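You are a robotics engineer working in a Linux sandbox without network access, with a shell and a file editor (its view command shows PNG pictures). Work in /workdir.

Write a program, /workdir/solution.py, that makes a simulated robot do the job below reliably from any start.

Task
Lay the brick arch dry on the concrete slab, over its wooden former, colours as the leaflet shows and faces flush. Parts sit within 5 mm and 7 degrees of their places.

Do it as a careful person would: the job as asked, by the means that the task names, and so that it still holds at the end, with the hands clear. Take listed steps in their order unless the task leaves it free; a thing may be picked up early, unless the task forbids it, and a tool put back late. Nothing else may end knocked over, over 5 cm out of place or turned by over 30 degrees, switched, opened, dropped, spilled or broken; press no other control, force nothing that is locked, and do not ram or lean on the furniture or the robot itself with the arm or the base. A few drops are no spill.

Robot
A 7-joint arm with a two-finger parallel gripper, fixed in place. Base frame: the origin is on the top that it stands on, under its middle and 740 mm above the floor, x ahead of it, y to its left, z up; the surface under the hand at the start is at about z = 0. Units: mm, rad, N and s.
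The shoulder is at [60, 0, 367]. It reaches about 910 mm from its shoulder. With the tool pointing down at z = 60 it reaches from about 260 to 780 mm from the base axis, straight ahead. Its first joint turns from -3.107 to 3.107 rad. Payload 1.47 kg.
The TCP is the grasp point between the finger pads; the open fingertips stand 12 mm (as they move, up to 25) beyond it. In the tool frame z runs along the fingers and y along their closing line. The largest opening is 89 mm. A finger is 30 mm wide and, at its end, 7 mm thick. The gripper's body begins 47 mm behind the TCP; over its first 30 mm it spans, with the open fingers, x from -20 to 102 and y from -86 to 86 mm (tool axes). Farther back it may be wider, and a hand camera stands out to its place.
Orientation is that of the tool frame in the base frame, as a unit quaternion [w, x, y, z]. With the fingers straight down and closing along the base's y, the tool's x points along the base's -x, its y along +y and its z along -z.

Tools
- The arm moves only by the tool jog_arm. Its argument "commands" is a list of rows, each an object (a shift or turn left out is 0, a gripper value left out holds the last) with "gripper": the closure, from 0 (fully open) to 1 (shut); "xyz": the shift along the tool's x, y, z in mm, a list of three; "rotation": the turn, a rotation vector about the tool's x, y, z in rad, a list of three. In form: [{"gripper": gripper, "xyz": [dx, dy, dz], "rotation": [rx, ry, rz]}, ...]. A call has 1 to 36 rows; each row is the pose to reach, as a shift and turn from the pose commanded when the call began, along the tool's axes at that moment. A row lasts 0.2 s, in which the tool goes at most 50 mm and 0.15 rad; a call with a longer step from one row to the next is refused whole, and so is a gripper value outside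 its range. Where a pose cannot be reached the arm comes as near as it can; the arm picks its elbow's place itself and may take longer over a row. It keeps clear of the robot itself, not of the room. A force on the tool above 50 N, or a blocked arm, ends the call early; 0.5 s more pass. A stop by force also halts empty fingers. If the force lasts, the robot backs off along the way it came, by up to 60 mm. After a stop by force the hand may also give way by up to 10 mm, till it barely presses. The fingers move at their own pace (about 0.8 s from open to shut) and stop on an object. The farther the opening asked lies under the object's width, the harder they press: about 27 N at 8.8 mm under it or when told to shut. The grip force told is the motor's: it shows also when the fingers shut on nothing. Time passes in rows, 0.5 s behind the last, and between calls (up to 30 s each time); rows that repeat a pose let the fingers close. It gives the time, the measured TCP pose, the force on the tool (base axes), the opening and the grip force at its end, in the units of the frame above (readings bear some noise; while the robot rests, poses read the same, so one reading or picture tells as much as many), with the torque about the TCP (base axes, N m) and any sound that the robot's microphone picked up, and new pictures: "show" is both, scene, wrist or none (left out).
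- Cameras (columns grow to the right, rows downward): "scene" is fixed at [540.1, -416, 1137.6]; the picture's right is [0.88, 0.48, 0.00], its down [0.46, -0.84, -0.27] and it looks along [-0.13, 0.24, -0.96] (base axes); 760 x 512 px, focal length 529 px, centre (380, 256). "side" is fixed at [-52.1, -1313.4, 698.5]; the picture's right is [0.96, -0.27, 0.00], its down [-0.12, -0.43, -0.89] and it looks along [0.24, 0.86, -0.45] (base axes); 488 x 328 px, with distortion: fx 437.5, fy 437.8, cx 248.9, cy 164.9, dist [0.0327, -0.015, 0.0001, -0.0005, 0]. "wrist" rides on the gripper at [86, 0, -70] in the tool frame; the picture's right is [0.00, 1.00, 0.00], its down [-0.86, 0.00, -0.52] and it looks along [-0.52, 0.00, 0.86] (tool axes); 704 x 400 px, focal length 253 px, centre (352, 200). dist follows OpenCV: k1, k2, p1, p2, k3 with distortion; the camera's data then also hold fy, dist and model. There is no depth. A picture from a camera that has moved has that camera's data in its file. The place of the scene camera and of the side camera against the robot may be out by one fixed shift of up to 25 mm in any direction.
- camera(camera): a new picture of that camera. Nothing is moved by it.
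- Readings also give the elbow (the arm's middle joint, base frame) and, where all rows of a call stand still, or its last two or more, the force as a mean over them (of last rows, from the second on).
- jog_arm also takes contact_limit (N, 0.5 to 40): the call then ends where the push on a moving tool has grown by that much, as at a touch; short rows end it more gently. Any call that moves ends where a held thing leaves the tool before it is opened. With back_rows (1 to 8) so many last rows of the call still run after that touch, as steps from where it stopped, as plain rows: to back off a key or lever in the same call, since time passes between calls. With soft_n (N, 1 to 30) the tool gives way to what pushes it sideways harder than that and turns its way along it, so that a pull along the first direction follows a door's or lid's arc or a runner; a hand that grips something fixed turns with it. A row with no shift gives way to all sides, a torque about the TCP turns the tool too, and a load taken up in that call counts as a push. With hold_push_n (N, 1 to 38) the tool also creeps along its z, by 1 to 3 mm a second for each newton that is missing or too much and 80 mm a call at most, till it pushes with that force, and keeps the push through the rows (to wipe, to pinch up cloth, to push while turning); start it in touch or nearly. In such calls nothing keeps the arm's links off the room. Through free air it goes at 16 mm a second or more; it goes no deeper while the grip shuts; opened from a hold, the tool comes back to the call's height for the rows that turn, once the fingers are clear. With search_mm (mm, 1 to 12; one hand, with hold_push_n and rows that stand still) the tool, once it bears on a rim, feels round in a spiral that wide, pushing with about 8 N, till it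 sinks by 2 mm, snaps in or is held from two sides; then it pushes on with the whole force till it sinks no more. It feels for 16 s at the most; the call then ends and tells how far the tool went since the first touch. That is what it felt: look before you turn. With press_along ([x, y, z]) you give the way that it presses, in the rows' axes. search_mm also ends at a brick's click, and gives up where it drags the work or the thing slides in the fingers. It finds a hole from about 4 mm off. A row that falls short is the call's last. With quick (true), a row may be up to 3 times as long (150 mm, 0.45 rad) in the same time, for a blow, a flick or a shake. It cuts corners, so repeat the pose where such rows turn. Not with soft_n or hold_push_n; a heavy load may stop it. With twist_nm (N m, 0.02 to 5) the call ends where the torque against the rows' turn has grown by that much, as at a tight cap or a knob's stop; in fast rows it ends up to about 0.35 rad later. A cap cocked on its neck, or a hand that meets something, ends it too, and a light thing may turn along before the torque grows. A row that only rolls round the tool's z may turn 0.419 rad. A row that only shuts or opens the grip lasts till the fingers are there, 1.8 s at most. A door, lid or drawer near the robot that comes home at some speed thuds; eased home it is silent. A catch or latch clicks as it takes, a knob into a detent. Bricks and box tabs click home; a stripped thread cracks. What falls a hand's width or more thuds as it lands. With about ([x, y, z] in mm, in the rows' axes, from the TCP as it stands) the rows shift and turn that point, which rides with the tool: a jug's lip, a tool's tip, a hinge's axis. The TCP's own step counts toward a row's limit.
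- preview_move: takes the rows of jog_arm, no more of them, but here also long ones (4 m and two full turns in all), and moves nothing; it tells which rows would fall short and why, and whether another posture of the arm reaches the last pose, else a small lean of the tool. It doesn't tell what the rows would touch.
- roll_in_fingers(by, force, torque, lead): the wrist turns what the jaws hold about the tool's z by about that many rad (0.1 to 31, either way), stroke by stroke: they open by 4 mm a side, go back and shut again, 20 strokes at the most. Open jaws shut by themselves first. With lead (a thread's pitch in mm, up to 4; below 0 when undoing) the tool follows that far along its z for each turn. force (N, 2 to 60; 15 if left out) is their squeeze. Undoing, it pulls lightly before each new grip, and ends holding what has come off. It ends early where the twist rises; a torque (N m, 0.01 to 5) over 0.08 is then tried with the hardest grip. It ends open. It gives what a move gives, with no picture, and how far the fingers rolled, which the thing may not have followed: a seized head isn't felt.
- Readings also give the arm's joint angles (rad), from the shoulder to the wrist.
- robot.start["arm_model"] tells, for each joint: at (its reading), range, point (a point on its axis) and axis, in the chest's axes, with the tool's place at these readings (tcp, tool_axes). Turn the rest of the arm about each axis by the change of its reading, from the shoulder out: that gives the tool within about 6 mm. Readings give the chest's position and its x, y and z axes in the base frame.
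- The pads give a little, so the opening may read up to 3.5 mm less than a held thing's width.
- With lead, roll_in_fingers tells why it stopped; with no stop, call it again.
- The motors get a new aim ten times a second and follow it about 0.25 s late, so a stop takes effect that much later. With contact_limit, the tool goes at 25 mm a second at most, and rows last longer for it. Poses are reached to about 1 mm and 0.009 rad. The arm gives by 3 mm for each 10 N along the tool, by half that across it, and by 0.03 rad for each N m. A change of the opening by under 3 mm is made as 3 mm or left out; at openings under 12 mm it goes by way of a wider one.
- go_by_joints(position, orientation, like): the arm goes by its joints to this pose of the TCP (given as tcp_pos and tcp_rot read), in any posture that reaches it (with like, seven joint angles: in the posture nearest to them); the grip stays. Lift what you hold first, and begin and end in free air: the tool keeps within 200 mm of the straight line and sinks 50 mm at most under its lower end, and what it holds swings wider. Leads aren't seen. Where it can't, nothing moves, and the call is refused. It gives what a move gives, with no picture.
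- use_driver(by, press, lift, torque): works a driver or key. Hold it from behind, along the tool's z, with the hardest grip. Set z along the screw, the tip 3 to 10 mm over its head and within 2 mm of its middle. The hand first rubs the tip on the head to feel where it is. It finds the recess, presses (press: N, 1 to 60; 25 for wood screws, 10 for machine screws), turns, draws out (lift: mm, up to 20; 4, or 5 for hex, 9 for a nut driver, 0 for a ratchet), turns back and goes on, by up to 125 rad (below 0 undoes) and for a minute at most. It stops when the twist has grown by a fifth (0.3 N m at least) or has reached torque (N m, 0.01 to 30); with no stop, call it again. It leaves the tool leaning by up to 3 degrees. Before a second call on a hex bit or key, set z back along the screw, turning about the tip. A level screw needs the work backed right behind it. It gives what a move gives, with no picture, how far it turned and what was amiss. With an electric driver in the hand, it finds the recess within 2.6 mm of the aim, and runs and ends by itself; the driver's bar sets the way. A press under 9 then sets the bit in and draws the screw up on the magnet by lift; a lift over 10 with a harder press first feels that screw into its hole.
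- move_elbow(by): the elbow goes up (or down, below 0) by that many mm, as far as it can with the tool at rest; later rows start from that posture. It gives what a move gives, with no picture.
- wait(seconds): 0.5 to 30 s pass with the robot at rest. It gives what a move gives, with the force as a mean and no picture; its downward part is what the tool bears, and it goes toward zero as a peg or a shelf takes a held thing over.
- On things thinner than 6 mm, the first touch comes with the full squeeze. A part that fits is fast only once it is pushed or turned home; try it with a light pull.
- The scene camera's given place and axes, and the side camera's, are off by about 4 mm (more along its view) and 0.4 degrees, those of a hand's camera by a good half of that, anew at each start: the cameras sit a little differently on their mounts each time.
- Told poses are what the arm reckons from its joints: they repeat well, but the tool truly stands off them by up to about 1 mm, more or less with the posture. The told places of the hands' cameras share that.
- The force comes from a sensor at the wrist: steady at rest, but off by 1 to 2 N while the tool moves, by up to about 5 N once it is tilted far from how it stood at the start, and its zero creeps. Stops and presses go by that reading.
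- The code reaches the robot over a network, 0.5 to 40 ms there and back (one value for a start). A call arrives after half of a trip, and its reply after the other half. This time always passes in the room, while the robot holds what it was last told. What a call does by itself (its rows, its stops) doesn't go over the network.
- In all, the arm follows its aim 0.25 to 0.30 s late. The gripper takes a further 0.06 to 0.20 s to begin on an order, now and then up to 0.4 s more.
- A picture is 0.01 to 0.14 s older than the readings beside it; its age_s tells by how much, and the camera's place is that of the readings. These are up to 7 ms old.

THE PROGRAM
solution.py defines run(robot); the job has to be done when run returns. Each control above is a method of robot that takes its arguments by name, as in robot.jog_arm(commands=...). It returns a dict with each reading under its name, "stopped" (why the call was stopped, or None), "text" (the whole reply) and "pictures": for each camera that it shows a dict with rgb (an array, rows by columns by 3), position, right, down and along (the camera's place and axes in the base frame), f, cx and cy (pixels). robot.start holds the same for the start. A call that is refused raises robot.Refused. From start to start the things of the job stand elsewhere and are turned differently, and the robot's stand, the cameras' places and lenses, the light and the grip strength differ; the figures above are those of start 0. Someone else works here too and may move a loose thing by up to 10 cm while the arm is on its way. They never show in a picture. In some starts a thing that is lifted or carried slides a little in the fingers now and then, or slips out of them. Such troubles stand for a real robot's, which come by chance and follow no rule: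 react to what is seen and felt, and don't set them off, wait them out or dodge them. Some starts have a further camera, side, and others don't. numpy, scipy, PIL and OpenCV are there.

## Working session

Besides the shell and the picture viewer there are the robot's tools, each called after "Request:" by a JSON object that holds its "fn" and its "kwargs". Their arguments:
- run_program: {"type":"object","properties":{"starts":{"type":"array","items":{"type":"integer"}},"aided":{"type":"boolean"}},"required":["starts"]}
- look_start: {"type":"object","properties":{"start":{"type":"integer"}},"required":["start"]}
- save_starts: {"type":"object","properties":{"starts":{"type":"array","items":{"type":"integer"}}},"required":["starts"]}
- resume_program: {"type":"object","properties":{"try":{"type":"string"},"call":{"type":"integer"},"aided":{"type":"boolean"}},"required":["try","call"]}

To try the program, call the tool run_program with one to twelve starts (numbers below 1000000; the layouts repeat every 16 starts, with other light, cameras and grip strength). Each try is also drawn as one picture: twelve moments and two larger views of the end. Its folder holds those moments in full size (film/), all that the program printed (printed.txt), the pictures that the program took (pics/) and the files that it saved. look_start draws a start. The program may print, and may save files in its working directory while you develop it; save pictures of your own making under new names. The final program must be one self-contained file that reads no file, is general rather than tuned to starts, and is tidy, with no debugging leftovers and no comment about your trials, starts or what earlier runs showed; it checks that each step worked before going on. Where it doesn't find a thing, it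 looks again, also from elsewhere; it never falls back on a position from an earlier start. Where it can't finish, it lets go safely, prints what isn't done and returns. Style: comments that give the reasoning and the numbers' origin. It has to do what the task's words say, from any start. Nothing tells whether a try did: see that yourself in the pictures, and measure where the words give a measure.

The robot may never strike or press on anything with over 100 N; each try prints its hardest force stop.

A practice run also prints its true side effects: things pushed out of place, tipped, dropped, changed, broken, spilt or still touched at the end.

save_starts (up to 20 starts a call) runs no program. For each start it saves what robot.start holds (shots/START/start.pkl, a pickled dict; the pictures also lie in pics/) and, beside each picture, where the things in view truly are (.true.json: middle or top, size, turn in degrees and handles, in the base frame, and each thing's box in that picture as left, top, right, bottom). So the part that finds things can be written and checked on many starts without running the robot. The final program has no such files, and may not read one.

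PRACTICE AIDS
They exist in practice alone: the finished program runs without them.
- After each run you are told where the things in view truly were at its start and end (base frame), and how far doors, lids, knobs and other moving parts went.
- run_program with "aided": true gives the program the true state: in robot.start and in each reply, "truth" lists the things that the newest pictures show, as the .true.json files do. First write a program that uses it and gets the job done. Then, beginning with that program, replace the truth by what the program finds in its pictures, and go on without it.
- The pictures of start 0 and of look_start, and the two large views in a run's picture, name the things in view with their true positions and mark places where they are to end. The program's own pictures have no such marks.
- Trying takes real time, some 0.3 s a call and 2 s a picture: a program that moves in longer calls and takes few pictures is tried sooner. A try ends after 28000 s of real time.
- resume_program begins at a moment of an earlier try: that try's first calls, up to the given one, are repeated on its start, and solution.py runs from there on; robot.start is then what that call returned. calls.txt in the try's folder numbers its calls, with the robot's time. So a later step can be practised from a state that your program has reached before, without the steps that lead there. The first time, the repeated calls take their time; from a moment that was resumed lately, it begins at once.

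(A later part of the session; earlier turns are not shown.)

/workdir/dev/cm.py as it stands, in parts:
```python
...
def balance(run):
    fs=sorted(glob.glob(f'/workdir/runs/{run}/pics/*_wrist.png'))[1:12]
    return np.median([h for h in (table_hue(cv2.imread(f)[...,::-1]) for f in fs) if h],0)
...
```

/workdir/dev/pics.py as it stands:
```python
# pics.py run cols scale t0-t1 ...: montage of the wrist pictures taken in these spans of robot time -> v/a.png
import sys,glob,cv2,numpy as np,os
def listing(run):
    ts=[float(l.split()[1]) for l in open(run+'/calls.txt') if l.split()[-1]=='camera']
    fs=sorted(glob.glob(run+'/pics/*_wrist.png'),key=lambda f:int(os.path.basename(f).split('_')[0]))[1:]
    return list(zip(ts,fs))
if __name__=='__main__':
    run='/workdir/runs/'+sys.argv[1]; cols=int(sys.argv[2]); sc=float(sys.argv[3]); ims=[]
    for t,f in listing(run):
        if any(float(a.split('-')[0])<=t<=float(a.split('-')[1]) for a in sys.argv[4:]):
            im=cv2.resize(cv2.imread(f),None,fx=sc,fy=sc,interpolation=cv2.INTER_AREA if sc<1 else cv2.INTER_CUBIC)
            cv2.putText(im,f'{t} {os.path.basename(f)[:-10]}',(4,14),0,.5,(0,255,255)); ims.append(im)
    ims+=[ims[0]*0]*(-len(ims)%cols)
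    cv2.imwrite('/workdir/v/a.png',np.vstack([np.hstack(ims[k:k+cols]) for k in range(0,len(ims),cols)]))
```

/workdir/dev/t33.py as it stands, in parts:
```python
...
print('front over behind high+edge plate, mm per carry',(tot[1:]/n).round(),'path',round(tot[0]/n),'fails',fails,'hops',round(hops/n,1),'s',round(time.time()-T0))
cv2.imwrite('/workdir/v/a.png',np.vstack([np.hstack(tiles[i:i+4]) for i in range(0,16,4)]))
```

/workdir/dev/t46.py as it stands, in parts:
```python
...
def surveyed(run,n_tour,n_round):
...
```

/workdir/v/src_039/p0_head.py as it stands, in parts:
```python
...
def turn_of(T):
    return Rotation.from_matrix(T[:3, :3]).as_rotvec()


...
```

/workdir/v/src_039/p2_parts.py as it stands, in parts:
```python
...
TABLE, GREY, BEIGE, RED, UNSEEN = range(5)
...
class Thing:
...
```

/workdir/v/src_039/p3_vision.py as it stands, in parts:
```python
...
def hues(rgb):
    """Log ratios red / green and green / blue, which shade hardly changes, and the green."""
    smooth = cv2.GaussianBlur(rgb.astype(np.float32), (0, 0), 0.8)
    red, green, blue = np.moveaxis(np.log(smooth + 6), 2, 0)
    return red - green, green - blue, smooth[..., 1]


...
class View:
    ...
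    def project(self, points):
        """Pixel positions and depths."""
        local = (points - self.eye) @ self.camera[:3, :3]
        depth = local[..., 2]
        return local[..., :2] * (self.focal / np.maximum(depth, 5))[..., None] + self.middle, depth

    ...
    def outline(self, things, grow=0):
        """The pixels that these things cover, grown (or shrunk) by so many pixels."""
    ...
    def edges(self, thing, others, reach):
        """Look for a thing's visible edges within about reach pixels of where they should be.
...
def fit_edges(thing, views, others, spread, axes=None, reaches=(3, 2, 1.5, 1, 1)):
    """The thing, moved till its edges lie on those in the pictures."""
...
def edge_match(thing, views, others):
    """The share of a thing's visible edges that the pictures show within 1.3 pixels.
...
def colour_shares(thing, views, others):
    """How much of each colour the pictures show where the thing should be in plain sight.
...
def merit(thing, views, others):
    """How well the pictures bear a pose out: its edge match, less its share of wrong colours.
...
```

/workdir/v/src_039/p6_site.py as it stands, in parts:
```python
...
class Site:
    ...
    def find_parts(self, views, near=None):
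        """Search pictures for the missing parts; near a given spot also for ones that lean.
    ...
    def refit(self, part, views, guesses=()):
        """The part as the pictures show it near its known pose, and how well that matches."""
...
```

```bash
cd /workdir && cat src/p7_work.py
```

```text
# ---------------------------------------------------------------------------------------------
# Building
# ---------------------------------------------------------------------------------------------

class Mason:
    """Brings the parts to their seats one by one, and puts right what goes wrong on the way.

    In motion the force reads 1 to 2 N off, so 4 N is the lightest touch that can be felt for at a
    crawl, and 6 to 8 N at the 25 mm/s of a guarded move. Opening by 14 mm frees both pads.
    """

    def __init__(self, arm, site):
        self.arm, self.site = arm, site
        self.barred = []        # poses of the tool at which taking or laying has just failed
        self.shunned = []       # places on the table where the held part could not be set down
        self.width = 0.0        # of what is held
        self.stuck = False      # whether all has been looked at again since the last good move

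    def laid(self):
        """For each seat, the part that sits well in it and on well laid ones; else None."""
        parts = []
        for k, seat in enumerate(self.site.seats):
            below = parts[-2:] if seat.kind is KEYSTONE else parts[max(k - 2, 0):][:1]
            parts.append(self.site.filling(seat) if all(below) else None)
        return parts

    def build(self):
        """Do whatever is most pressing, till a last look all round shows the arch whole."""
        site = self.site
        searches, lost, checked = 0, 0, False
        for _ in range(110):        # some 20 moves lay the arch; the rest is for mishaps
            if _time.time() > T0 + 4500: raise Trouble('DEV time limit')  #DEV
            laid = self.laid()
            seat = None if all(laid) else site.seats[laid.index(None)]
            lacking = seat and not any(seat.suits(p) and p not in laid for p in site.parts)
            if site.held:
                self.unload()
            elif site.arch_in_doubt or not (seat or checked):
                self.arm.set_opening(FULL_OPENING)
                site.inspect_arch()
                checked = True
            elif not seat:
                return
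            elif len(site.missing()) > lost or lacking:
                searches = searches + 1 if len(site.missing()) <= lost else 0
                if searches > 2:
                    raise Trouble(f"a {seat} is nowhere to be seen")
                self.arm.set_opening(FULL_OPENING)
                site.recover(self.arm.tool[:3, 3], searches * 10 * DEG)
                lost = len(site.missing())
            else:
                checked, lost = False, len(site.missing())
                self.work_toward(seat, laid)
        raise Trouble("too many attempts have failed")

    def work_toward(self, seat, laid):
        """Make one move. If none is left, try the failed grasps again, then look at all afresh."""
        try:
            part, (_, grasp, goal) = self.choose(seat, laid)
        except Trouble:
            if self.barred:
                return self.barred.clear()
            if self.stuck:
                raise
            print("No move is left, so all is looked at again.")
            self.stuck = True
            self.arm.set_opening(FULL_OPENING)
            return self.site.survey_again()
        log('MOVE', sum(map(bool, self.laid())), str(part), part.centre, '->', goal.centre, 'cost', _, 'w', grasp.width, 'lean', round(np.arccos(-.99999 * (part.T @ grasp.T)[2, 2]) / DEG), round(np.arccos(-.99999 * (goal.T @ grasp.T)[2, 2]) / DEG), 'real', _time.time() % 10000)  #DEV
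        dump(self.site, f'state{self.arm.time:.0f}.pkl')  #DEV
        if self.has_way(part, grasp, goal) and self.pick(part, grasp):
            if self.put(goal):
                self.barred, self.stuck = [], False
            elif self.site.held:    # another grip gives another posture and another view there
                self.barred.append(goal.T @ grasp.T)

    def choose(self, seat, laid):
        """The next part to move, with its grasp and where it goes."""
        site = self.site
        things = site.obstacles
        spare = [part for part in site.parts if part not in laid]
        empty = [s for s, part in zip(site.seats, laid) if not part]
        astray = [part for part in spare
                  if min(s.distance(place(part.T, part.kind.skin)).min() for s in empty) < 4]

        def first(parts, plan):
            return next(((part, move) for part in parts if (move := plan(part))), None)

        def places(part, shunned=()):
            return resting_places(part, [*things, *shunned], site.table, part.kind.stances)

        def aside(part, shunned=()):
            here = part.at(part.T)      # a new place has to be clear of the old one
            return any_move(part, places(part, [here, *shunned]), things, self.barred)

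        def turn(part):
            return move_to_turn(part, seat, things, site.table, self.barred)

        def make_room(parts, seats, limit=np.inf):
            blockers, hands = self.in_the_way(parts, seats, spare, limit)
            return first(blockers, lambda part: aside(part, hands))

        def take_down(part):
            """If the arch alone shuts the part in: its near side, then the far one, the former."""
            arch = list(filter(None, laid))
            bare = [thing for thing in things if thing not in site.parts]
            if (not arch or any_move(part, places(part), bare + arch, ())
                    or not any_move(part, places(part), bare, ())):
                return None
            near = [brick for brick in arch[1:] if site.same_side(brick, part)]
            return first((near or arch)[-1:], aside)

        # What lies where the arch is to be goes first, from the top down.
        if astray:
            choice = first(sorted(astray, key=lambda part: -part.centre[2]), aside)
            for part in astray:
                choice = choice or make_room([part], places(part))
            if not choice:
                raise Trouble(f"a {astray[0]} lies in the way and cannot be taken")
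            return choice
        # So does what the finished arch would shut in; far out, it may bar the forearm's way.
        finished = [site.wall, *site.fixtures, *site.seats]
        cornered = [part for part in spare if not can_take(part, finished)]
        choice = first(cornered, lambda part: best_move(
            part, [seat] * seat.suits(part), things, self.barred, EASY) or aside(part))
        for part in cornered:
            choice = choice or make_room([part], places(part)) or take_down(part)
        if choice:
            return choice

        suited = [part for part in spare if seat.suits(part)]
        best, cost = None, np.inf
        for near in (True, False):
            # From the far side a part is carried over the whole arch, so it must be much easier.
            limit = cost - 0.8 * (cost < EASY)
            for part in suited:
                if site.same_side(part, seat) == near and (
                        move := best_move(part, [seat], things, self.barred, min(cost, limit))):
                    best, cost = (part, move), move[0]
        if cost < EASY:
            return best
        choice = make_room(suited, [seat], EASY) or first(
            suited, lambda part: move_to_regrip(part, seat, things, site.table, self.barred))
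        if choice and choice[1][0] + 0.3 < cost:
            return choice
        choice = best or make_room(suited, [seat])
        for part in suited:
            choice = (choice or make_room([part], places(part)) or first([part], turn)
                      or first([part], aside))
        if not choice:
            raise Trouble(f"there is no way to bring a {seat}")
        return choice

    def in_the_way(self, parts, seats, spare, limit):
        """The loose parts that keep one of these parts from being taken to one of the seats.

        With them come the shapes of the hand that need the room.
        """
        fixed = [thing for thing in self.site.obstacles if thing not in spare]
        for part in parts:
            move = best_move(part, seats, fixed, self.barred, limit)
            if move:
                _, grasp, end = move

                def hinders(other):
                    it = Obstacles([other], table=False)
                    return min(*pick_gap(part, grasp, way_off(part), it, it),
                               *put_gap(end, inverse(grasp.T), grasp.width, it)) < 5

                return ([other for other in spare if other is not part and hinders(other)],
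                        [hand_at(T, grasp.opening) for T in (grasp.on(part), end.T @ grasp.T)])
        return [], []

    def has_way(self, part, grasp, seat):
        """Whether there is a way to carry the part from where it is to its seat."""
        lifted, offer = shifted(grasp.on(part), way_off(part)[-1]), offered(seat) @ grasp.T
        rest = [thing for thing in self.site.obstacles if thing is not part]
        load = part.at(inverse(grasp.T))
        if route(lifted, None, offer, grasp.width, load, rest, self.site.table):
            return True
        log('  no way')  #DEV
        self.barred.append(grasp.on(part))
        return False

    def pick(self, part, grasp):
        """Look at the part from just above, grip it and lift it; False if it is not held."""
        arm, site = self.arm, self.site
        arm.set_opening(grasp.opening)
        tool = grasp.on(part)
        self.barred.append(tool)        # till the move has succeeded
        if not site.go_to(tool @ pose(-Z * HOVER), [tool, shifted(tool, way_off(part)[-1])]):
            return self.back_away()
        site.remeasure(part, site.look())
        rest = [thing for thing in site.obstacles if thing is not part]
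        gaps = pick_gap(part, grasp, way_off(part), Obstacles(rest), Obstacles([*rest, part]))
        if part not in site.parts or least(gaps, 1.5) < 0:
            return False
        tool = grasp.on(part)
        if not (arm.line(tool @ pose(-Z * (HOVER - 15))) and arm.line(tool, contact_limit=8)):
            return self.back_away()
        arm.grip(grasp.width - 14)      # 9 mm under the width gives the full squeeze
        if grasp.skew: log('  SKEW', grasp.skew / DEG, grasp.width, arm.opening)  #DEV
        # The opening may read up to 3.5 mm under the width.
        if not -5 < arm.opening - grasp.width < 3 + SKEW_WIDENING * abs(grasp.skew):
            arm.grip(grasp.opening)
            return self.back_away()
        self.barred.pop()
        site.parts.remove(part)
        if site.on_slab(part):
            print(f"The {part} is taken off the slab.")
            site.arch_in_doubt = True       # what lay under it may have shifted too
        site.held = part.at(inverse(arm.tool) @ grasp.squared(part, arm.opening))
        self.width, self.shunned = arm.opening, []
        for shift in way_off(part):
            if not arm.line(shifted(tool, shift), 15):
                break
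        return self.still_holding()

    def back_away(self):
        """Something was not where it was thought to be: get clear and look again."""
        log('  MISHAP', self.arm.stopped)  #DEV
        print("A grasp has come to nothing.")
        self.site.arch_in_doubt |= self.site.floor(self.arm.tool[None, :3, 3])[0] > 0
        self.site.withdraw()
        self.site.update(self.site.look())
        return False

    def still_holding(self):
        """When the part has slipped out, the fingers close to the opening that was asked for."""
        site = self.site
        if "left" in (self.arm.stopped or "") or "held" in (self.arm.stopped or ""):
            self.arm.follow([self.arm.aim])
        if site.held and self.arm.opening < self.arm.wanted + 5:
            log('  DROPPED', site.in_hand.centre)  #DEV
            print(f"The {site.held} has slipped out of the fingers.")
            site.arch_in_doubt |= site.slab.distance(site.in_hand.centre * [1, 1, 0]) < 120
            site.held = None
            site.withdraw()
        return site.held is not None

    def put(self, seat):
        """Set the held part down in a seat and let go; False if that did not come about."""
        arm, site = self.arm, self.site
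        in_arch = site.on_slab(seat)
        earlier = None      # how the part sat in the fingers on its last way down
        for _ in range(5):
            offer, end = (T @ inverse(site.held.T) for T in (offered(seat), seat.T))
            arrived = site.go_over(offer, [end, end @ pose(-Z * HOVER)])
            if not (self.still_holding() and arrived):
                return False
            view = site.look()
            # Shade at the seat can look like a slide. If so, the earlier pose still fits up here.
            misled = earlier is not None and site.merit_held(earlier, view) > 0.7
            if misled:
                site.held = earlier
                log('  MISLED')  #DEV
            known = site.measure_held(view)
            site.update(view)
            # Well laid neighbours may seem to reach into the seat; they are felt for instead.
            laid, skin = self.laid(), place(seat.T, seat.kind.skin)
            free = all(part.distance(skin).min() > -3.5 for part in site.parts if part not in laid)
            room = least(put_gap(seat, site.held.T, self.width, Obstacles(site.obstacles)), 1)
            if not (free and room > 0) or in_arch and (site.arch_in_doubt or not known):
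                log('  cannot put', known, free, room)  #DEV
                return False
            if np.greater(apart(end, seat.T @ inverse(site.held.T)), (6, 5 * DEG)).any():
                continue        # it has slid so far that the way down is another
            earlier = site.held
            outcome = self.lower(seat, misled) if in_arch else self.set_down(seat)
            log('  outcome', outcome)  #DEV
            if outcome == "seated":
                self.let_go(in_arch)
                return True
            if outcome == "dropped":
                return False
            if in_arch and outcome == "blocked":
                print(f"The {site.held} has touched something short of its seat.")
                site.arch_in_doubt = True
            arm.line(shifted(arm.aim, OFFER * seat.way_out), 10, contact_limit=15)
            if not self.still_holding() or outcome == "blocked":
                return False
        return False

    def lower(self, seat, misled):
        """Bring the held part into its seat, by sight and then by feel; says how that ended.

        Where the pictures at this seat have misled, a slide is looked for only after a touch.
        """
        arm, site = self.arm, self.site
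        drift = np.eye(4)

        def tool_at(gap):
            return shifted(drift @ seat.T, gap * seat.way_out) @ inverse(site.held.T)

        for gap in (OFFER, 6):
            arrived = arm.line(tool_at(gap), contact_limit=6)
            if not self.still_holding():
                return "dropped"
            if not arrived:
                break
            view, free_force = site.look(), arm.force
            if not misled and site.has_slid(view):
                return "slid"
            drift = site.drift(view)
        if not arrived and gap == OFFER:    # only the former has no neighbours to have shifted
            return "slid" if seat.kind is FORMER and site.has_slid(site.look()) else "blocked"
        # The last of the way at 5 mm/s, for the arm stops a quarter of a second late. A part that
        # touches early is riding on a neighbour, and is eased the way that it is pushed. On the
        # flat rims of its sockets the former feels no such push, so it is tried to either side.
        for aside in (3, -6, 9, -12, 0):
            if apart(arm.tool, tool_at(0))[0] > 3.5:
                arm.line(tool_at(2.5), 2, contact_limit=4)
            if not arm.stopped or apart(arm.tool, tool_at(0))[0] < 3.5:
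                arm.line(tool_at(0), 1, contact_limit=4)
            if not self.still_holding():
                return "dropped"
            log('  at', place(inverse(site.slab.T), site.in_hand.centre) - place(inverse(site.slab.T), seat.centre), site.in_hand.error_to(seat.T)[1] / DEG, 'F', arm.force - free_force)  #DEV
            # The seat and the pose in the fingers may be off by 2.8 mm. A former that hangs askew
            # stops sooner; at 8 mm both its feet are in their sockets, and it rights itself there.
            short = apart(arm.tool, tool_at(0))[0]
            if short < (8 if seat.kind is FORMER else 2.8):
                return "seated"
            push = np.cross(seat.way_out, np.cross(arm.force - free_force, seat.way_out))
            ease = 0.7 * unit(push) * (np.linalg.norm(push) > 0.5)
            if seat.kind is FORMER and short > 15:
                ease = ease + aside * seat.T[:3, 0]
            drift = shifted(drift, ease)
            freed = shifted(arm.aim, 3 * seat.way_out)
            arm.follow([freed, shifted(freed, ease)])
            if site.has_slid(site.look()):
                return "slid"
        return "blocked"

    def set_down(self, seat):
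        """Lower the held part by feel till it rests on the table; says how that ended.

        However it may sit in the fingers, it touches less than 45 mm before it should.
        """
        arm, site = self.arm, self.site
        end = seat.T @ inverse(site.held.T)
        spare = min(Obstacles(site.obstacles).hand_gap(end, self.width) - 1, 25)
        if all(arm.line(shifted(end, gap * Z), contact_limit=6) for gap in (OFFER, 8)):
            arm.line(shifted(end, -spare * Z), 2, contact_limit=4)
        touched, short = arm.stopped, arm.tool[2, 3] - end[2, 3]
        if not self.still_holding():
            return "dropped"
        log('  set down', short, arm.force, bool(touched))  #DEV
        return "seated" if short < (45 if touched else 3) else "blocked"

    def let_go(self, on_arch):
        """Open, back away and see how the part has come to rest."""
        arm, site = self.arm, self.site
        part, site.held = site.in_hand, None
        site.parts.append(part)
        arm.grip(self.width + 14)
        arm.line(arm.aim @ pose(-Z * HOVER), 20)
        view = site.look()
        site.remeasure(part, view)
        if on_arch:
            part.T = inverse(site.drift(view)) @ part.T
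            site.arch_in_doubt |= part not in self.laid()
            site.queried.clear()
        elif part in site.parts and not site.settled(part):     # it has nothing to lean on there
            site.forget(part)
            site.find_parts([view])
        log('  LAID', [(k, place(inverse(site.slab.T), part.centre) - place(inverse(site.slab.T), s.centre), round(part.error_to(s.T)[1] / DEG, 1)) for k, s in enumerate(site.seats) if part.error_to(s.T)[0] < 15])  #DEV

    def unload(self):
        """Set a part that could not be laid down on a free spot of the table."""
        site = self.site
        if Obstacles(site.obstacles).gap(place(site.in_hand.T, site.held.kind.skin)) < 30:
            site.withdraw()
        if not self.still_holding():
            return
        site.measure_held(site.look())
        others, held = Obstacles(site.obstacles), site.held
        places = [Seat(s.kind, s.colour, s.T @ S, Z) for S in held.kind.symmetries
                  for s in resting_places(site.in_hand, site.obstacles + self.shunned, site.table,
                                          held.kind.stances)]
        # The most upright hand first; among equals, the order of the spots' worth stays.
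        for seat in sorted(places, key=lambda seat: round((seat.T @ inverse(held.T))[2, 2], 3)):
            if least(put_gap(seat, held.T, self.width, others)) > 0:
                self.shunned.append(seat)
                self.put(seat)
                return
        raise Trouble(f"there is no place to set the {held} down")

    def give_up(self):
        """Leave nothing in the fingers and the hand clear of the work."""
        arm, site = self.arm, self.site
        with contextlib.suppress(Trouble):
            for _ in range(3):
                if site.held:
                    self.unload()
        if site.held:       # straight down till it rests on something
            arm.line(shifted(arm.aim, -Z * arm.aim[2, 3]), contact_limit=5)
            arm.grip(self.width + 14)
            site.held = None
        if site.wall and Obstacles(site.obstacles).hand_gap(arm.aim, arm.opening) < 40:
            site.withdraw()


def run(robot):
    arm = Arm(robot)
    site = Site(arm)
    mason = Mason(arm, site)
    log('start', _time.time() % 10000)  #DEV
    try:
        site.survey()
        dump(site, 'world.pkl')  #DEV
        mason.build()
        print("The arch is laid.")
    except (Trouble, robot.Refused) as why:
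        dump(site, 'last.pkl')  #DEV
        print(f"Stopped: {why}.")
        with contextlib.suppress(robot.Refused):
            mason.give_up()
        left = [str(seat) for seat, part in zip(site.seats, mason.laid()) if not part]
        print("Not laid:", ", ".join(left) or "nothing, but the last check was not made")
    log('end', _time.time() % 10000, _time.process_time())  #DEV
```

```bash
cd /workdir && cat runs/039_start1533/printed.txt | cut -c1-200 | head -80; python3 - <<'E'
import sys; sys.path.insert(0,'dev')
from pics import listing
L=listing('/workdir/runs/039_start1533'); print([t for t,f in L[:24]]); print([t for t,f in L if 700<t<900])
E
cat dev/t32.py | head -30
```

```text
The beige straight brick has slipped out of the fingers.
The red straight brick has slipped out of the fingers.
The grey keystone is no longer where it was on the table.
The grey keystone is no longer where it was on the table.
The grey keystone is no longer where it was on the table.
The grey keystone has slipped out of the fingers.
The grey keystone is no longer where it was on the table.
The grey keystone is no longer where it was on the table.
The grey keystone is no longer where it was on the table.
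The grey keystone is no longer where it was on the table.
The grey keystone is no longer where it was on the table.
The grey keystone is no longer where it was on the table.
The grey keystone is no longer where it was on the table.
The grey keystone is no longer where it was on the table.
The grey keystone is no longer where it was on the table.
The grey keystone is no longer where it was on the table.
The grey keystone is no longer where it was on the table.
The grey keystone is no longer where it was on the table.
The grey keystone has slipped out of the fingers.
The red straight brick is no longer where it was on the slab.
The red wedge brick is no longer where it was on the slab.
The red wedge brick is taken off the slab.
The red wedge brick is taken off the slab.
The beige wedge brick is taken off the slab.
The beige wedge brick is taken off the slab.
The red wedge brick is taken off the slab.
The red wedge brick is taken off the slab.
The beige wedge brick is taken off the slab.
The beige wedge brick has slipped out of the fingers.
The beige wedge brick is taken off the slab.
The red straight brick is taken off the slab.
The beige straight brick is taken off the slab.
The red straight brick is taken off the slab.
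The red wedge brick is taken off the slab.
The beige wedge brick is taken off the slab.
The grey keystone has slipped out of the fingers.
Stopped: too many attempts have failed.
Not laid: grey keystone
[8.2, 9.6, 13.9, 19.6, 23.4, 25.8, 27.3, 28.6, 32.4, 33.8, 37.6, 41.3, 47.7, 50.7, 54.2, 57.7, 60.0, 93.7, 113.6, 125.1, 134.2, 146.0, 148.9, 150.9]
[700.9, 702.6, 704.4, 710.8, 720.0, 735.1, 738.0, 739.9, 744.2, 745.3, 747.2, 749.0, 755.3, 759.8, 764.5, 767.4, 769.1, 772.4, 775.2, 777.5, 780.7, 787.7, 794.0, 799.8, 803.4, 810.6, 830.6, 839.6, 843.0, 852.7, 868.9, 881.0]
# top views of the 16 layouts with the planned carries (offline); usage: t32.py module first last
import sys,importlib,pickle,numpy as np,cv2,time
sys.path.insert(0,'/workdir/dev'); S=importlib.import_module(sys.argv[1]); S.log=lambda *a:None
globals().update({k:v for k,v in vars(S).items() if not k.startswith('__')})
RUNS={0: '025_start912', 1: '025_start913', 2: '025_start914', 3: '025_start915', 4: '021_start708', 5: '021_start709', 10: '021_start714', 11: '019_start619', 12: '025_start908', 13: '021_start717', 14: '019_start622', 15: '021_start719', 6: '019_start614', 7: '021_start711', 8: '025_start904', 9: '015_start217'}
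KINDS=[STRAIGHT,WEDGE,KEYSTONE,FORMER,SLAB,LEAFLET]
COSTS=[]
def world(run):
    table,w=pickle.load(open('/workdir/runs/'+run+'/world.pkl','rb'))
    things=[Thing(KINDS[k],c,T) for k,c,T in w]
    site=Site(None); site.table=table; site.wall=wall_behind(table)
    site.slab=[t for t in things if t.kind is SLAB][0]; site.seats=arch_seats(site.slab.T)
    site.fixtures+=[t for t in things if t.kind in KINDS[4:]]; site.parts=[t for t in things if t.kind in KINDS[:4]]
    return site
def moves(k):
    "the planned moves of a layout, cached: (things, part, grasp, end) as plain arrays"
    f=f'/workdir/v/moves{k}.pkl'
    try: return pickle.load(open(f,'rb'))
    except FileNotFoundError: pass
    site=world(RUNS[k]); m=Mason(None,site); out=[]
    for _ in range(40):
        laid=m.laid()
        if all(laid): break
        part,(c,g,end)=m.choose(site.seats[laid.index(None)],laid)
        rest=[t for t in site.obstacles if t is not part]
        start=shifted(g.on(part),way_off(part)[-1]); goal=offered(end)@g.T
        if not route(start,None,goal,g.width,part.at(inverse(g.T)),rest,site.table): m.barred.append(g.on(part)); continue
        COSTS.append(round(float(c),1)); out.append(([(KINDS.index(t.kind),t.colour,t.T) for t in rest if t.kind in KINDS],KINDS.index(part.kind),inverse(g.T),g.width,start,goal))
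        m.barred.clear(); part.T=end.T if site.on_slab(end) else part.at(end.T).settled().T
    pickle.dump((site.table,out),open(f,'wb')); return site.table,out
```

```bash
cd /workdir && cat > dev/t54.py <<'E'
import sys; sys.path.insert(0,'/workdir/dev'); from t46 import *
np.set_printoptions(precision=2,suppress=True)
site,at=surveyed('039_start1533',12,5); print('slab',site.slab.T[:3,3],turn_of(site.slab.T),site.balance)
site.parts=[Thing(s.kind,s.colour,s.T) for s in site.seats[:15]]
vs=[at(t,88.8) for t in (764.5,767.4,769.1,772.4,775.2,777.5)]
site.find_parts(vs); key=site.parts[-1]; print(str(key),key.centre,key.T[2,:3])
S.log=print
ims=[]
for t in (755.3,759.8,764.5,780.7,787.7,794.0,799.8,803.4,810.6):
    v=at(t,70); seen,m=site.refit(key,[v]); print(t,'match',round(m,2),'edge',round(edge_match(seen,[v],site.visible),2),'shares',colour_shares(seen,[v],site.visible))
    warm,yellow,green=hues(v.rgb); mask=v.outline([seen],-3); ring=v.outline([seen],25)&~v.outline([seen],5)
    if mask.any():
        for nm,mm in (('key',mask),('ring',ring)): print('   ',nm,np.percentile(warm[mm]-site.balance[0],[10,50,90]),np.percentile(yellow[mm]-site.balance[1],[10,50,90]),np.percentile(green[mm],[10,50,90]))
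    pal=np.array([[0,0,0]]*6,np.uint8); pal[TABLE]=(0,120,120); pal[RED]=(200,0,0); pal[BEIGE]=(230,200,120); pal[GREY]=(160,160,160)
    if t in(759.8,787.7,799.8): ims.append(np.hstack([v.rgb.astype(np.uint8),pal[v.colours]])[:,:,::-1])
cv2.imwrite('/workdir/v/a.png',np.vstack(ims))
E
python3 dev/t54.py solnew
```

```text
slab [435.8    3.74  19.36] [ 0.   -0.   -2.36] [-0.26  0.16]
grey keystone [774.23 198.24  46.55] [-0.  0.  1.]
  refit grey keystone [774.23 198.24  46.65] moved [0.  0.  0.1] 0.01277792234794742 match 0.0 True
755.3 match 0.0 edge 0.0 shares [0. 0. 0. 0.]
  refit grey keystone [776.28 201.55  46.53] moved [ 2.05  3.31 -0.02] 0.7500398115599747 match 0.6637931034482759 True
759.8 match 0.66 edge 0.66 shares [0. 0. 0. 0.]
    key [0.32 0.33 0.34] [-0.19 -0.17 -0.15] [50.18 55.61 59.84]
    ring [-0.16 -0.11 -0.01] [-0.14 -0.11 -0.02] [ 64.4   83.48 121.04]
  refit grey keystone [776.16 200.04  46.64] moved [1.93 1.8  0.09] 0.5937526210509286 match 0.875 True
764.5 match 0.88 edge 0.88 shares [0. 0. 0. 0.]
    key [0.44 0.46 0.47] [-0.09 -0.06 -0.04] [66.08 74.32 83.11]
    ring [-0.13 -0.04 -0.  ] [-0.11 -0.02 -0.  ] [ 69.52 100.27 111.97]
  refit grey keystone [765.65 206.9   46.65] moved [-8.58  8.66  0.1 ] 10.498842174013356 match 0.2298850574712644 True
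780.7 match 0.23 edge 0.23 shares [0. 0. 0. 0.]
    key [0.05 0.34 0.47] [-0.05 -0.02  0.01] [ 32.79  61.97 102.03]
    ring [-0.03  0.01  0.46] [-0.03 -0.01  0.01] [ 26.8  106.51 128.82]
  refit grey keystone [774.11 199.02  46.49] moved [-0.12  0.78 -0.06] 0.5329821647680946 match 0.5509065550906554 True
787.7 match 0.55 edge 0.55 shares [0. 0. 0. 0.]
    key [0.28 0.32 0.34] [-0.19 -0.15 -0.08] [28.84 48.82 56.67]
    ring [-0.15 -0.09 -0.02] [-0.13 -0.07 -0.01] [ 61.28  88.3  116.71]
  refit grey keystone [776.49 199.75  46.64] moved [2.26 1.5  0.09] 0.812011005597122 match 0.8958333333333334 True
794.0 match 0.9 edge 0.9 shares [0. 0. 0. 0.]
    key [0.43 0.46 0.47] [-0.09 -0.06 -0.04] [77.67 87.04 96.51]
    ring [-0.13 -0.03 -0.  ] [-0.11 -0.02 -0.  ] [ 79.83 115.01 128.74]
  refit grey keystone [774.97 199.09  46.56] moved [0.74 0.85 0.01] 0.6687038416022449 match 0.5126050420168067 True
799.8 match 0.51 edge 0.51 shares [0. 0. 0. 0.]
    key [0.32 0.37 0.48] [-0.19 -0.13 -0.04] [45.43 56.3  84.06]
    ring [-0.16 -0.09 -0.  ] [-0.13 -0.09 -0.  ] [ 66.19  77.39 110.98]
  refit grey keystone [775.03 198.96  46.65] moved [0.8  0.72 0.1 ] 0.4949112000910163 match 0.851063829787234 True
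803.4 match 0.85 edge 0.86 shares [0. 0. 0. 0.]
    key [0.43 0.45 0.46] [-0.1  -0.07 -0.05] [74.6  84.5  94.57]
    ring [-0.06 -0.02  0.  ] [-0.06 -0.01 -0.  ] [ 96.83 118.56 130.03]
  refit grey keystone [775.79 201.07  46.13] moved [ 1.56  2.82 -0.42] 0.06842606749350222 match 0.8741258741258742 True
810.6 match 0.87 edge 0.83 shares [0. 0. 0. 0.]
    key [0.29 0.32 0.38] [-0.18 -0.12 -0.08] [23.36 33.4  60.76]
    ring [-0.16 -0.04 -0.01] [-0.13 -0.03 -0.01] [ 59.32 111.57 118.46]
```

```bash
cd /workdir && cat > dev/t54.py <<'E'
import sys; sys.path.insert(0,'/workdir/dev'); from t46 import *
np.set_printoptions(precision=2,suppress=True)
site,at=surveyed('039_start1533',12,5)
site.parts=[Thing(s.kind,s.colour,s.T) for s in site.seats[:15]]
site.find_parts([at(764.5,70)]); key=site.parts[-1]; print(str(key),key.centre,key.T[2,:3])
S.log=print
ims=[]
for t in (759.8,787.7,799.8,810.6):
    v=at(t,70); seen,m=site.refit(key,[v]); others=[o for o in site.visible if o is not key]
    print(t,'match',round(m,2),'edge',round(edge_match(seen,[v],others),2),'shares',colour_shares(seen,[v],others))
    pts,sl,off,con,outer=v.edges(seen,others,2); px=v.project(pts)[0]; c=px.mean(0).astype(int); s=4
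    im=cv2.resize(np.clip(v.rgb*2,0,255).astype(np.uint8)[:,:,::-1],None,fx=s,fy=s,interpolation=cv2.INTER_CUBIC)
    for p,o,k,ou in zip(px,off,con,outer):
        col=(0,255,0) if abs(o)<1.3 and k>8 else (0,0,255) if k>8 else (255,0,255)
        cv2.circle(im,tuple(((p+.5)*s).astype(int)),2 if ou else 1,col,-1)
    im=np.pad(im,((400,400),(400,400),(0,0))); ims.append(im[c[1]*s+400-300:c[1]*s+400+300,c[0]*s+400-350:c[0]*s+400+350])
cv2.imwrite('/workdir/v/a.png',np.vstack([np.hstack(ims[:2]),np.hstack(ims[2:])]))
E
python3 dev/t54.py solnew
```

```text
grey keystone [776.18 200.05  46.65] [ 0. -0.  1.]
  refit grey keystone [776.14 201.73  46.56] moved [-0.04  1.67 -0.09] 0.060936838376916616 match 0.5517241379310345 True
759.8 match 0.55 edge 0.55 shares [0.   0.91 0.   0.  ]
  refit grey keystone [774.11 199.03  46.49] moved [-2.07 -1.03 -0.16] 0.0867842354527331 match 0.5509065550906554 True
787.7 match 0.55 edge 0.55 shares [0.   0.97 0.   0.  ]
  refit grey keystone [776.28 200.85  46.5 ] moved [ 0.1   0.8  -0.14] 0.7219974496764568 match 0.6302521008403361 True
799.8 match 0.63 edge 0.63 shares [0.   0.91 0.   0.  ]
  refit grey keystone [775.79 201.07  46.13] moved [-0.39  1.01 -0.52] 0.6612211811615153 match 0.8741258741258742 True
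810.6 match 0.87 edge 0.87 shares [0.   0.97 0.   0.  ]
```

View /workdir/v/a.png

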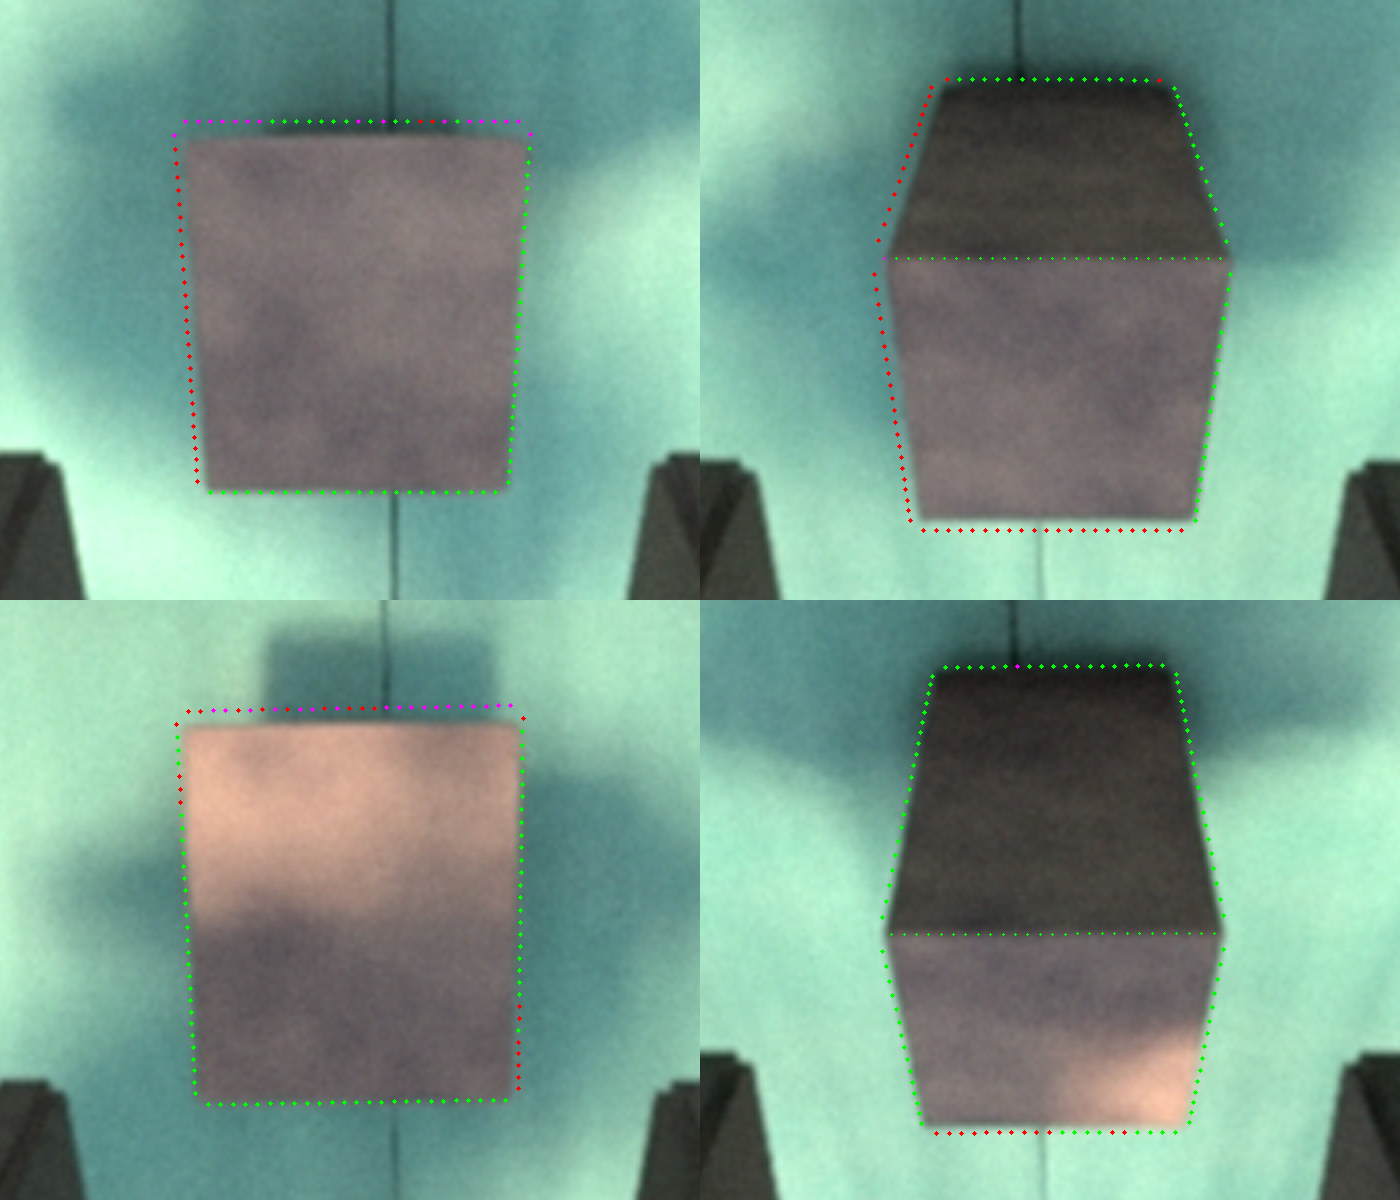

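```bash
cd /workdir && cat > dev/t55.py <<'E'
import sys; sys.path.insert(0,'/workdir/dev'); from t46 import *
np.set_printoptions(precision=2,suppress=True)
site,at=surveyed('039_start1533',12,5); print('mount',site.correction[:3,3],turn_of(site.correction)*1000,'slab',site.slab.T[:3,3])
site.parts=[Thing(s.kind,s.colour,s.T) for s in site.seats[:15]]
site.find_parts([at(764.5,70)]); key=site.parts[-1]; print(str(key),key.centre,key.T[2,:3])
for t in (759.8,764.5,787.7,794.0,799.8,803.4,810.6):
    v=at(t,70); others=[o for o in site.visible if o is not key]
    f=fit_edges(key,[v],others,np.array([20,20,5,.003,.003,.5]),reaches=(5,3,2,1.5,1,1)); print(t,v.eye,f.centre,round(merit(f,[v],others),2))
E
python3 dev/t55.py solnew; grep -a -E '^slab|refit' runs/038_start1533/log.txt | cut -c1-190 | head -40; ls runs/039_start1533 | head -20
```

```text
mount [ 0.8   0.68 -2.93] [ 0.53 -1.6  -1.07] slab [435.8    3.74  19.36]
grey keystone [776.18 200.05  46.65] [ 0. -0.  1.]
759.8 [815.47 237.93 226.57] [774.45 199.45  42.1 ] 0.95
764.5 [696.6  168.74 427.68] [776.41 199.98  44.97] 0.87
787.7 [692.73 120.89 197.56] [775.84 201.94  41.94] 0.91
794.0 [698.01 170.74 427.79] [776.89 199.71  44.29] 0.87
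799.8 [792.57 214.65 233.91] [774.8  199.65  42.17] 0.96
803.4 [685.19 158.34 428.18] [774.84 198.87  47.25] 0.85
810.6 [673.42 101.9  175.57] [777.66 202.7   43.83] 0.95
slab [435.75   4.1   19.33] [ 0.   -0.   -2.35] mount [ 0.62  1.54 -3.02] [ 2.59 -2.17 -2.15] 17 leaflet [469.53 374.35  49.83] 0.85
  refit beige wedge brick [ 210.06 -115.96   20.37] moved [-1.07 -0.42 -0.31] 0.21 match 0.97 True
  refit beige wedge brick [ 209.48 -353.7    20.62] moved [-2.39  0.18  1.47] 0.24 match 0.8 True
  refit wooden former [ 389.05 -157.06  102.69] moved [-1.31 -1.18  0.27] 0.34 match 0.88 True
  refit wooden former [436.74   5.04 123.41] moved [ 0.91  0.93 -1.04] 0.4 match 0.97 False
  refit red straight brick [ 514.36 -155.65   14.56] moved [-0.45  0.29 -0.33] 0.1 match 0.92 True
  refit red straight brick [351.01 -81.16  34.47] moved [ 0.3  -0.13 -0.89] 0.76 match 0.96 False
  refit red straight brick [ 101.28 -417.45   14.62] moved [-0.28  0.58 -0.05] 0.08 match 0.92 True
  refit red straight brick [519.15  88.77  33.94] moved [-0.44  0.06 -1.62] 1.61 match 0.93 False
  refit beige straight brick [ 448.89 -243.73   14.79] moved [-0.33 -0.04  0.11] 0.08 match 0.79 True
  refit beige straight brick [ 363.74 -233.21   14.62] moved [-0.78  0.05 -0.31] 0.21 match 0.95 True
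  refit beige straight brick [351.73 -80.16  64.09] moved [ 0.21 -0.37 -1.17] 1.77 match 0.96 False
  refit beige straight brick [614.15 -30.36  14.68] moved [ 0.27 -0.17 -0.17] 0.05 match 0.96 True
  refit beige straight brick [520.15  88.71  64.15] moved [ 0.07  0.18 -1.26] 1.58 match 0.92 False
  refit red straight brick [412.78 163.4   14.68] moved [ 0.73  0.59 -0.17] 0.08 match 0.95 True
  refit red straight brick [349.57 -81.49  94.24] moved [ 0.05  0.67 -0.97] 0.55 match 0.95 False
  refit red straight brick [762.69 408.34  14.77] moved [-0.71  0.19 -0.18] 0.15 match 0.96 True
  refit red straight brick [612.61 -54.03  14.63] moved [-0.06 -0.09  1.97] 0.39 match 0.96 True
  refit red straight brick [612.35 -54.31  14.77] moved [-0.26 -0.28  0.14] 0.05 match 0.94 True
  refit red straight brick [520.41  89.63  93.98] moved [ 0.33  0.02 -1.18] 0.44 match 0.93 False
  refit beige wedge brick [ 209.56 -353.44   20.53] moved [ 0.08  0.25 -0.08] 0.2 match 0.96 True
  refit beige wedge brick [351.78 -79.77 129.9 ] moved [-0.25 -0.07 -0.58] 0.54 match 0.95 False
  refit beige wedge brick [642.36  98.35  20.61] moved [-0.37 -0.05 -0.06] 0.48 match 0.96 True
  refit beige wedge brick [519.86  88.8  130.54] moved [-0.2   0.05 -0.82] 0.47 match 0.96 False
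  refit red wedge brick [ 144.56 -266.55   20.39] moved [-0.91 -0.6  -0.27] 1.07 match 0.96 True
  refit red wedge brick [359.31 -71.12 168.98] moved [-0.81  0.24 -2.15] 1.77 match 0.96 False
  refit red wedge brick [707.59 334.62  20.58] moved [-0.6   0.15 -0.17] 0.09 match 0.93 True
  refit red wedge brick [509.47  79.61 168.19] moved [-0.25 -0.13 -1.76] 0.72 match 0.94 False
  refit beige wedge brick [ 307.81 -340.76   35.54] moved [-0.06 -0.41 -0.16] 0.2 match 0.93 True
  refit beige wedge brick [380.46 -51.7  201.95] moved [-0.35 -0.79 -1.69] 1.35 match 0.93 False
  refit beige wedge brick [503.74 211.37  35.68] moved [-0.02  0.7  -0.14] 0.19 match 0.95 True
  refit beige wedge brick [ 260.52 -328.26   33.81] moved [-1.    0.46  0.72] 1.64 match 0.95 False
  refit beige wedge brick [ 261.48 -328.85   35.63] moved [ 0.96 -0.59  1.82] 1.92 match 0.86 True
  refit beige wedge brick [490.68  59.77 201.25] moved [-0.31  0.12 -0.67] 0.92 match 0.81 False
  refit red wedge brick [669.67 212.92  35.72] moved [-1.48 -0.57  0.02] 0.53 match 0.95 True
  refit red wedge brick [407.46 -24.68 222.6 ] moved [-0.02  0.32 -1.41] 0.45 match 0.95 False
  refit red wedge brick [533.24 311.56  35.77] moved [-0.53  0.65 -0.12] 0.24 match 0.95 True
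  refit red wedge brick [464.01  32.21 222.19] moved [-0.45 -0.26 -2.21] 0.48 match 0.94 False
  refit grey keystone [775.66 200.36  46.31] moved [ 0.55  0.08 -0.04] 0.09 match 0.68 True
  refit grey keystone [ 262.16 -329.93   46.32] moved [ 0.63 -1.25  1.25] 0.41 match 0.68 True
calls.txt
film
film.png
pics
printed.txt
solution.py
```

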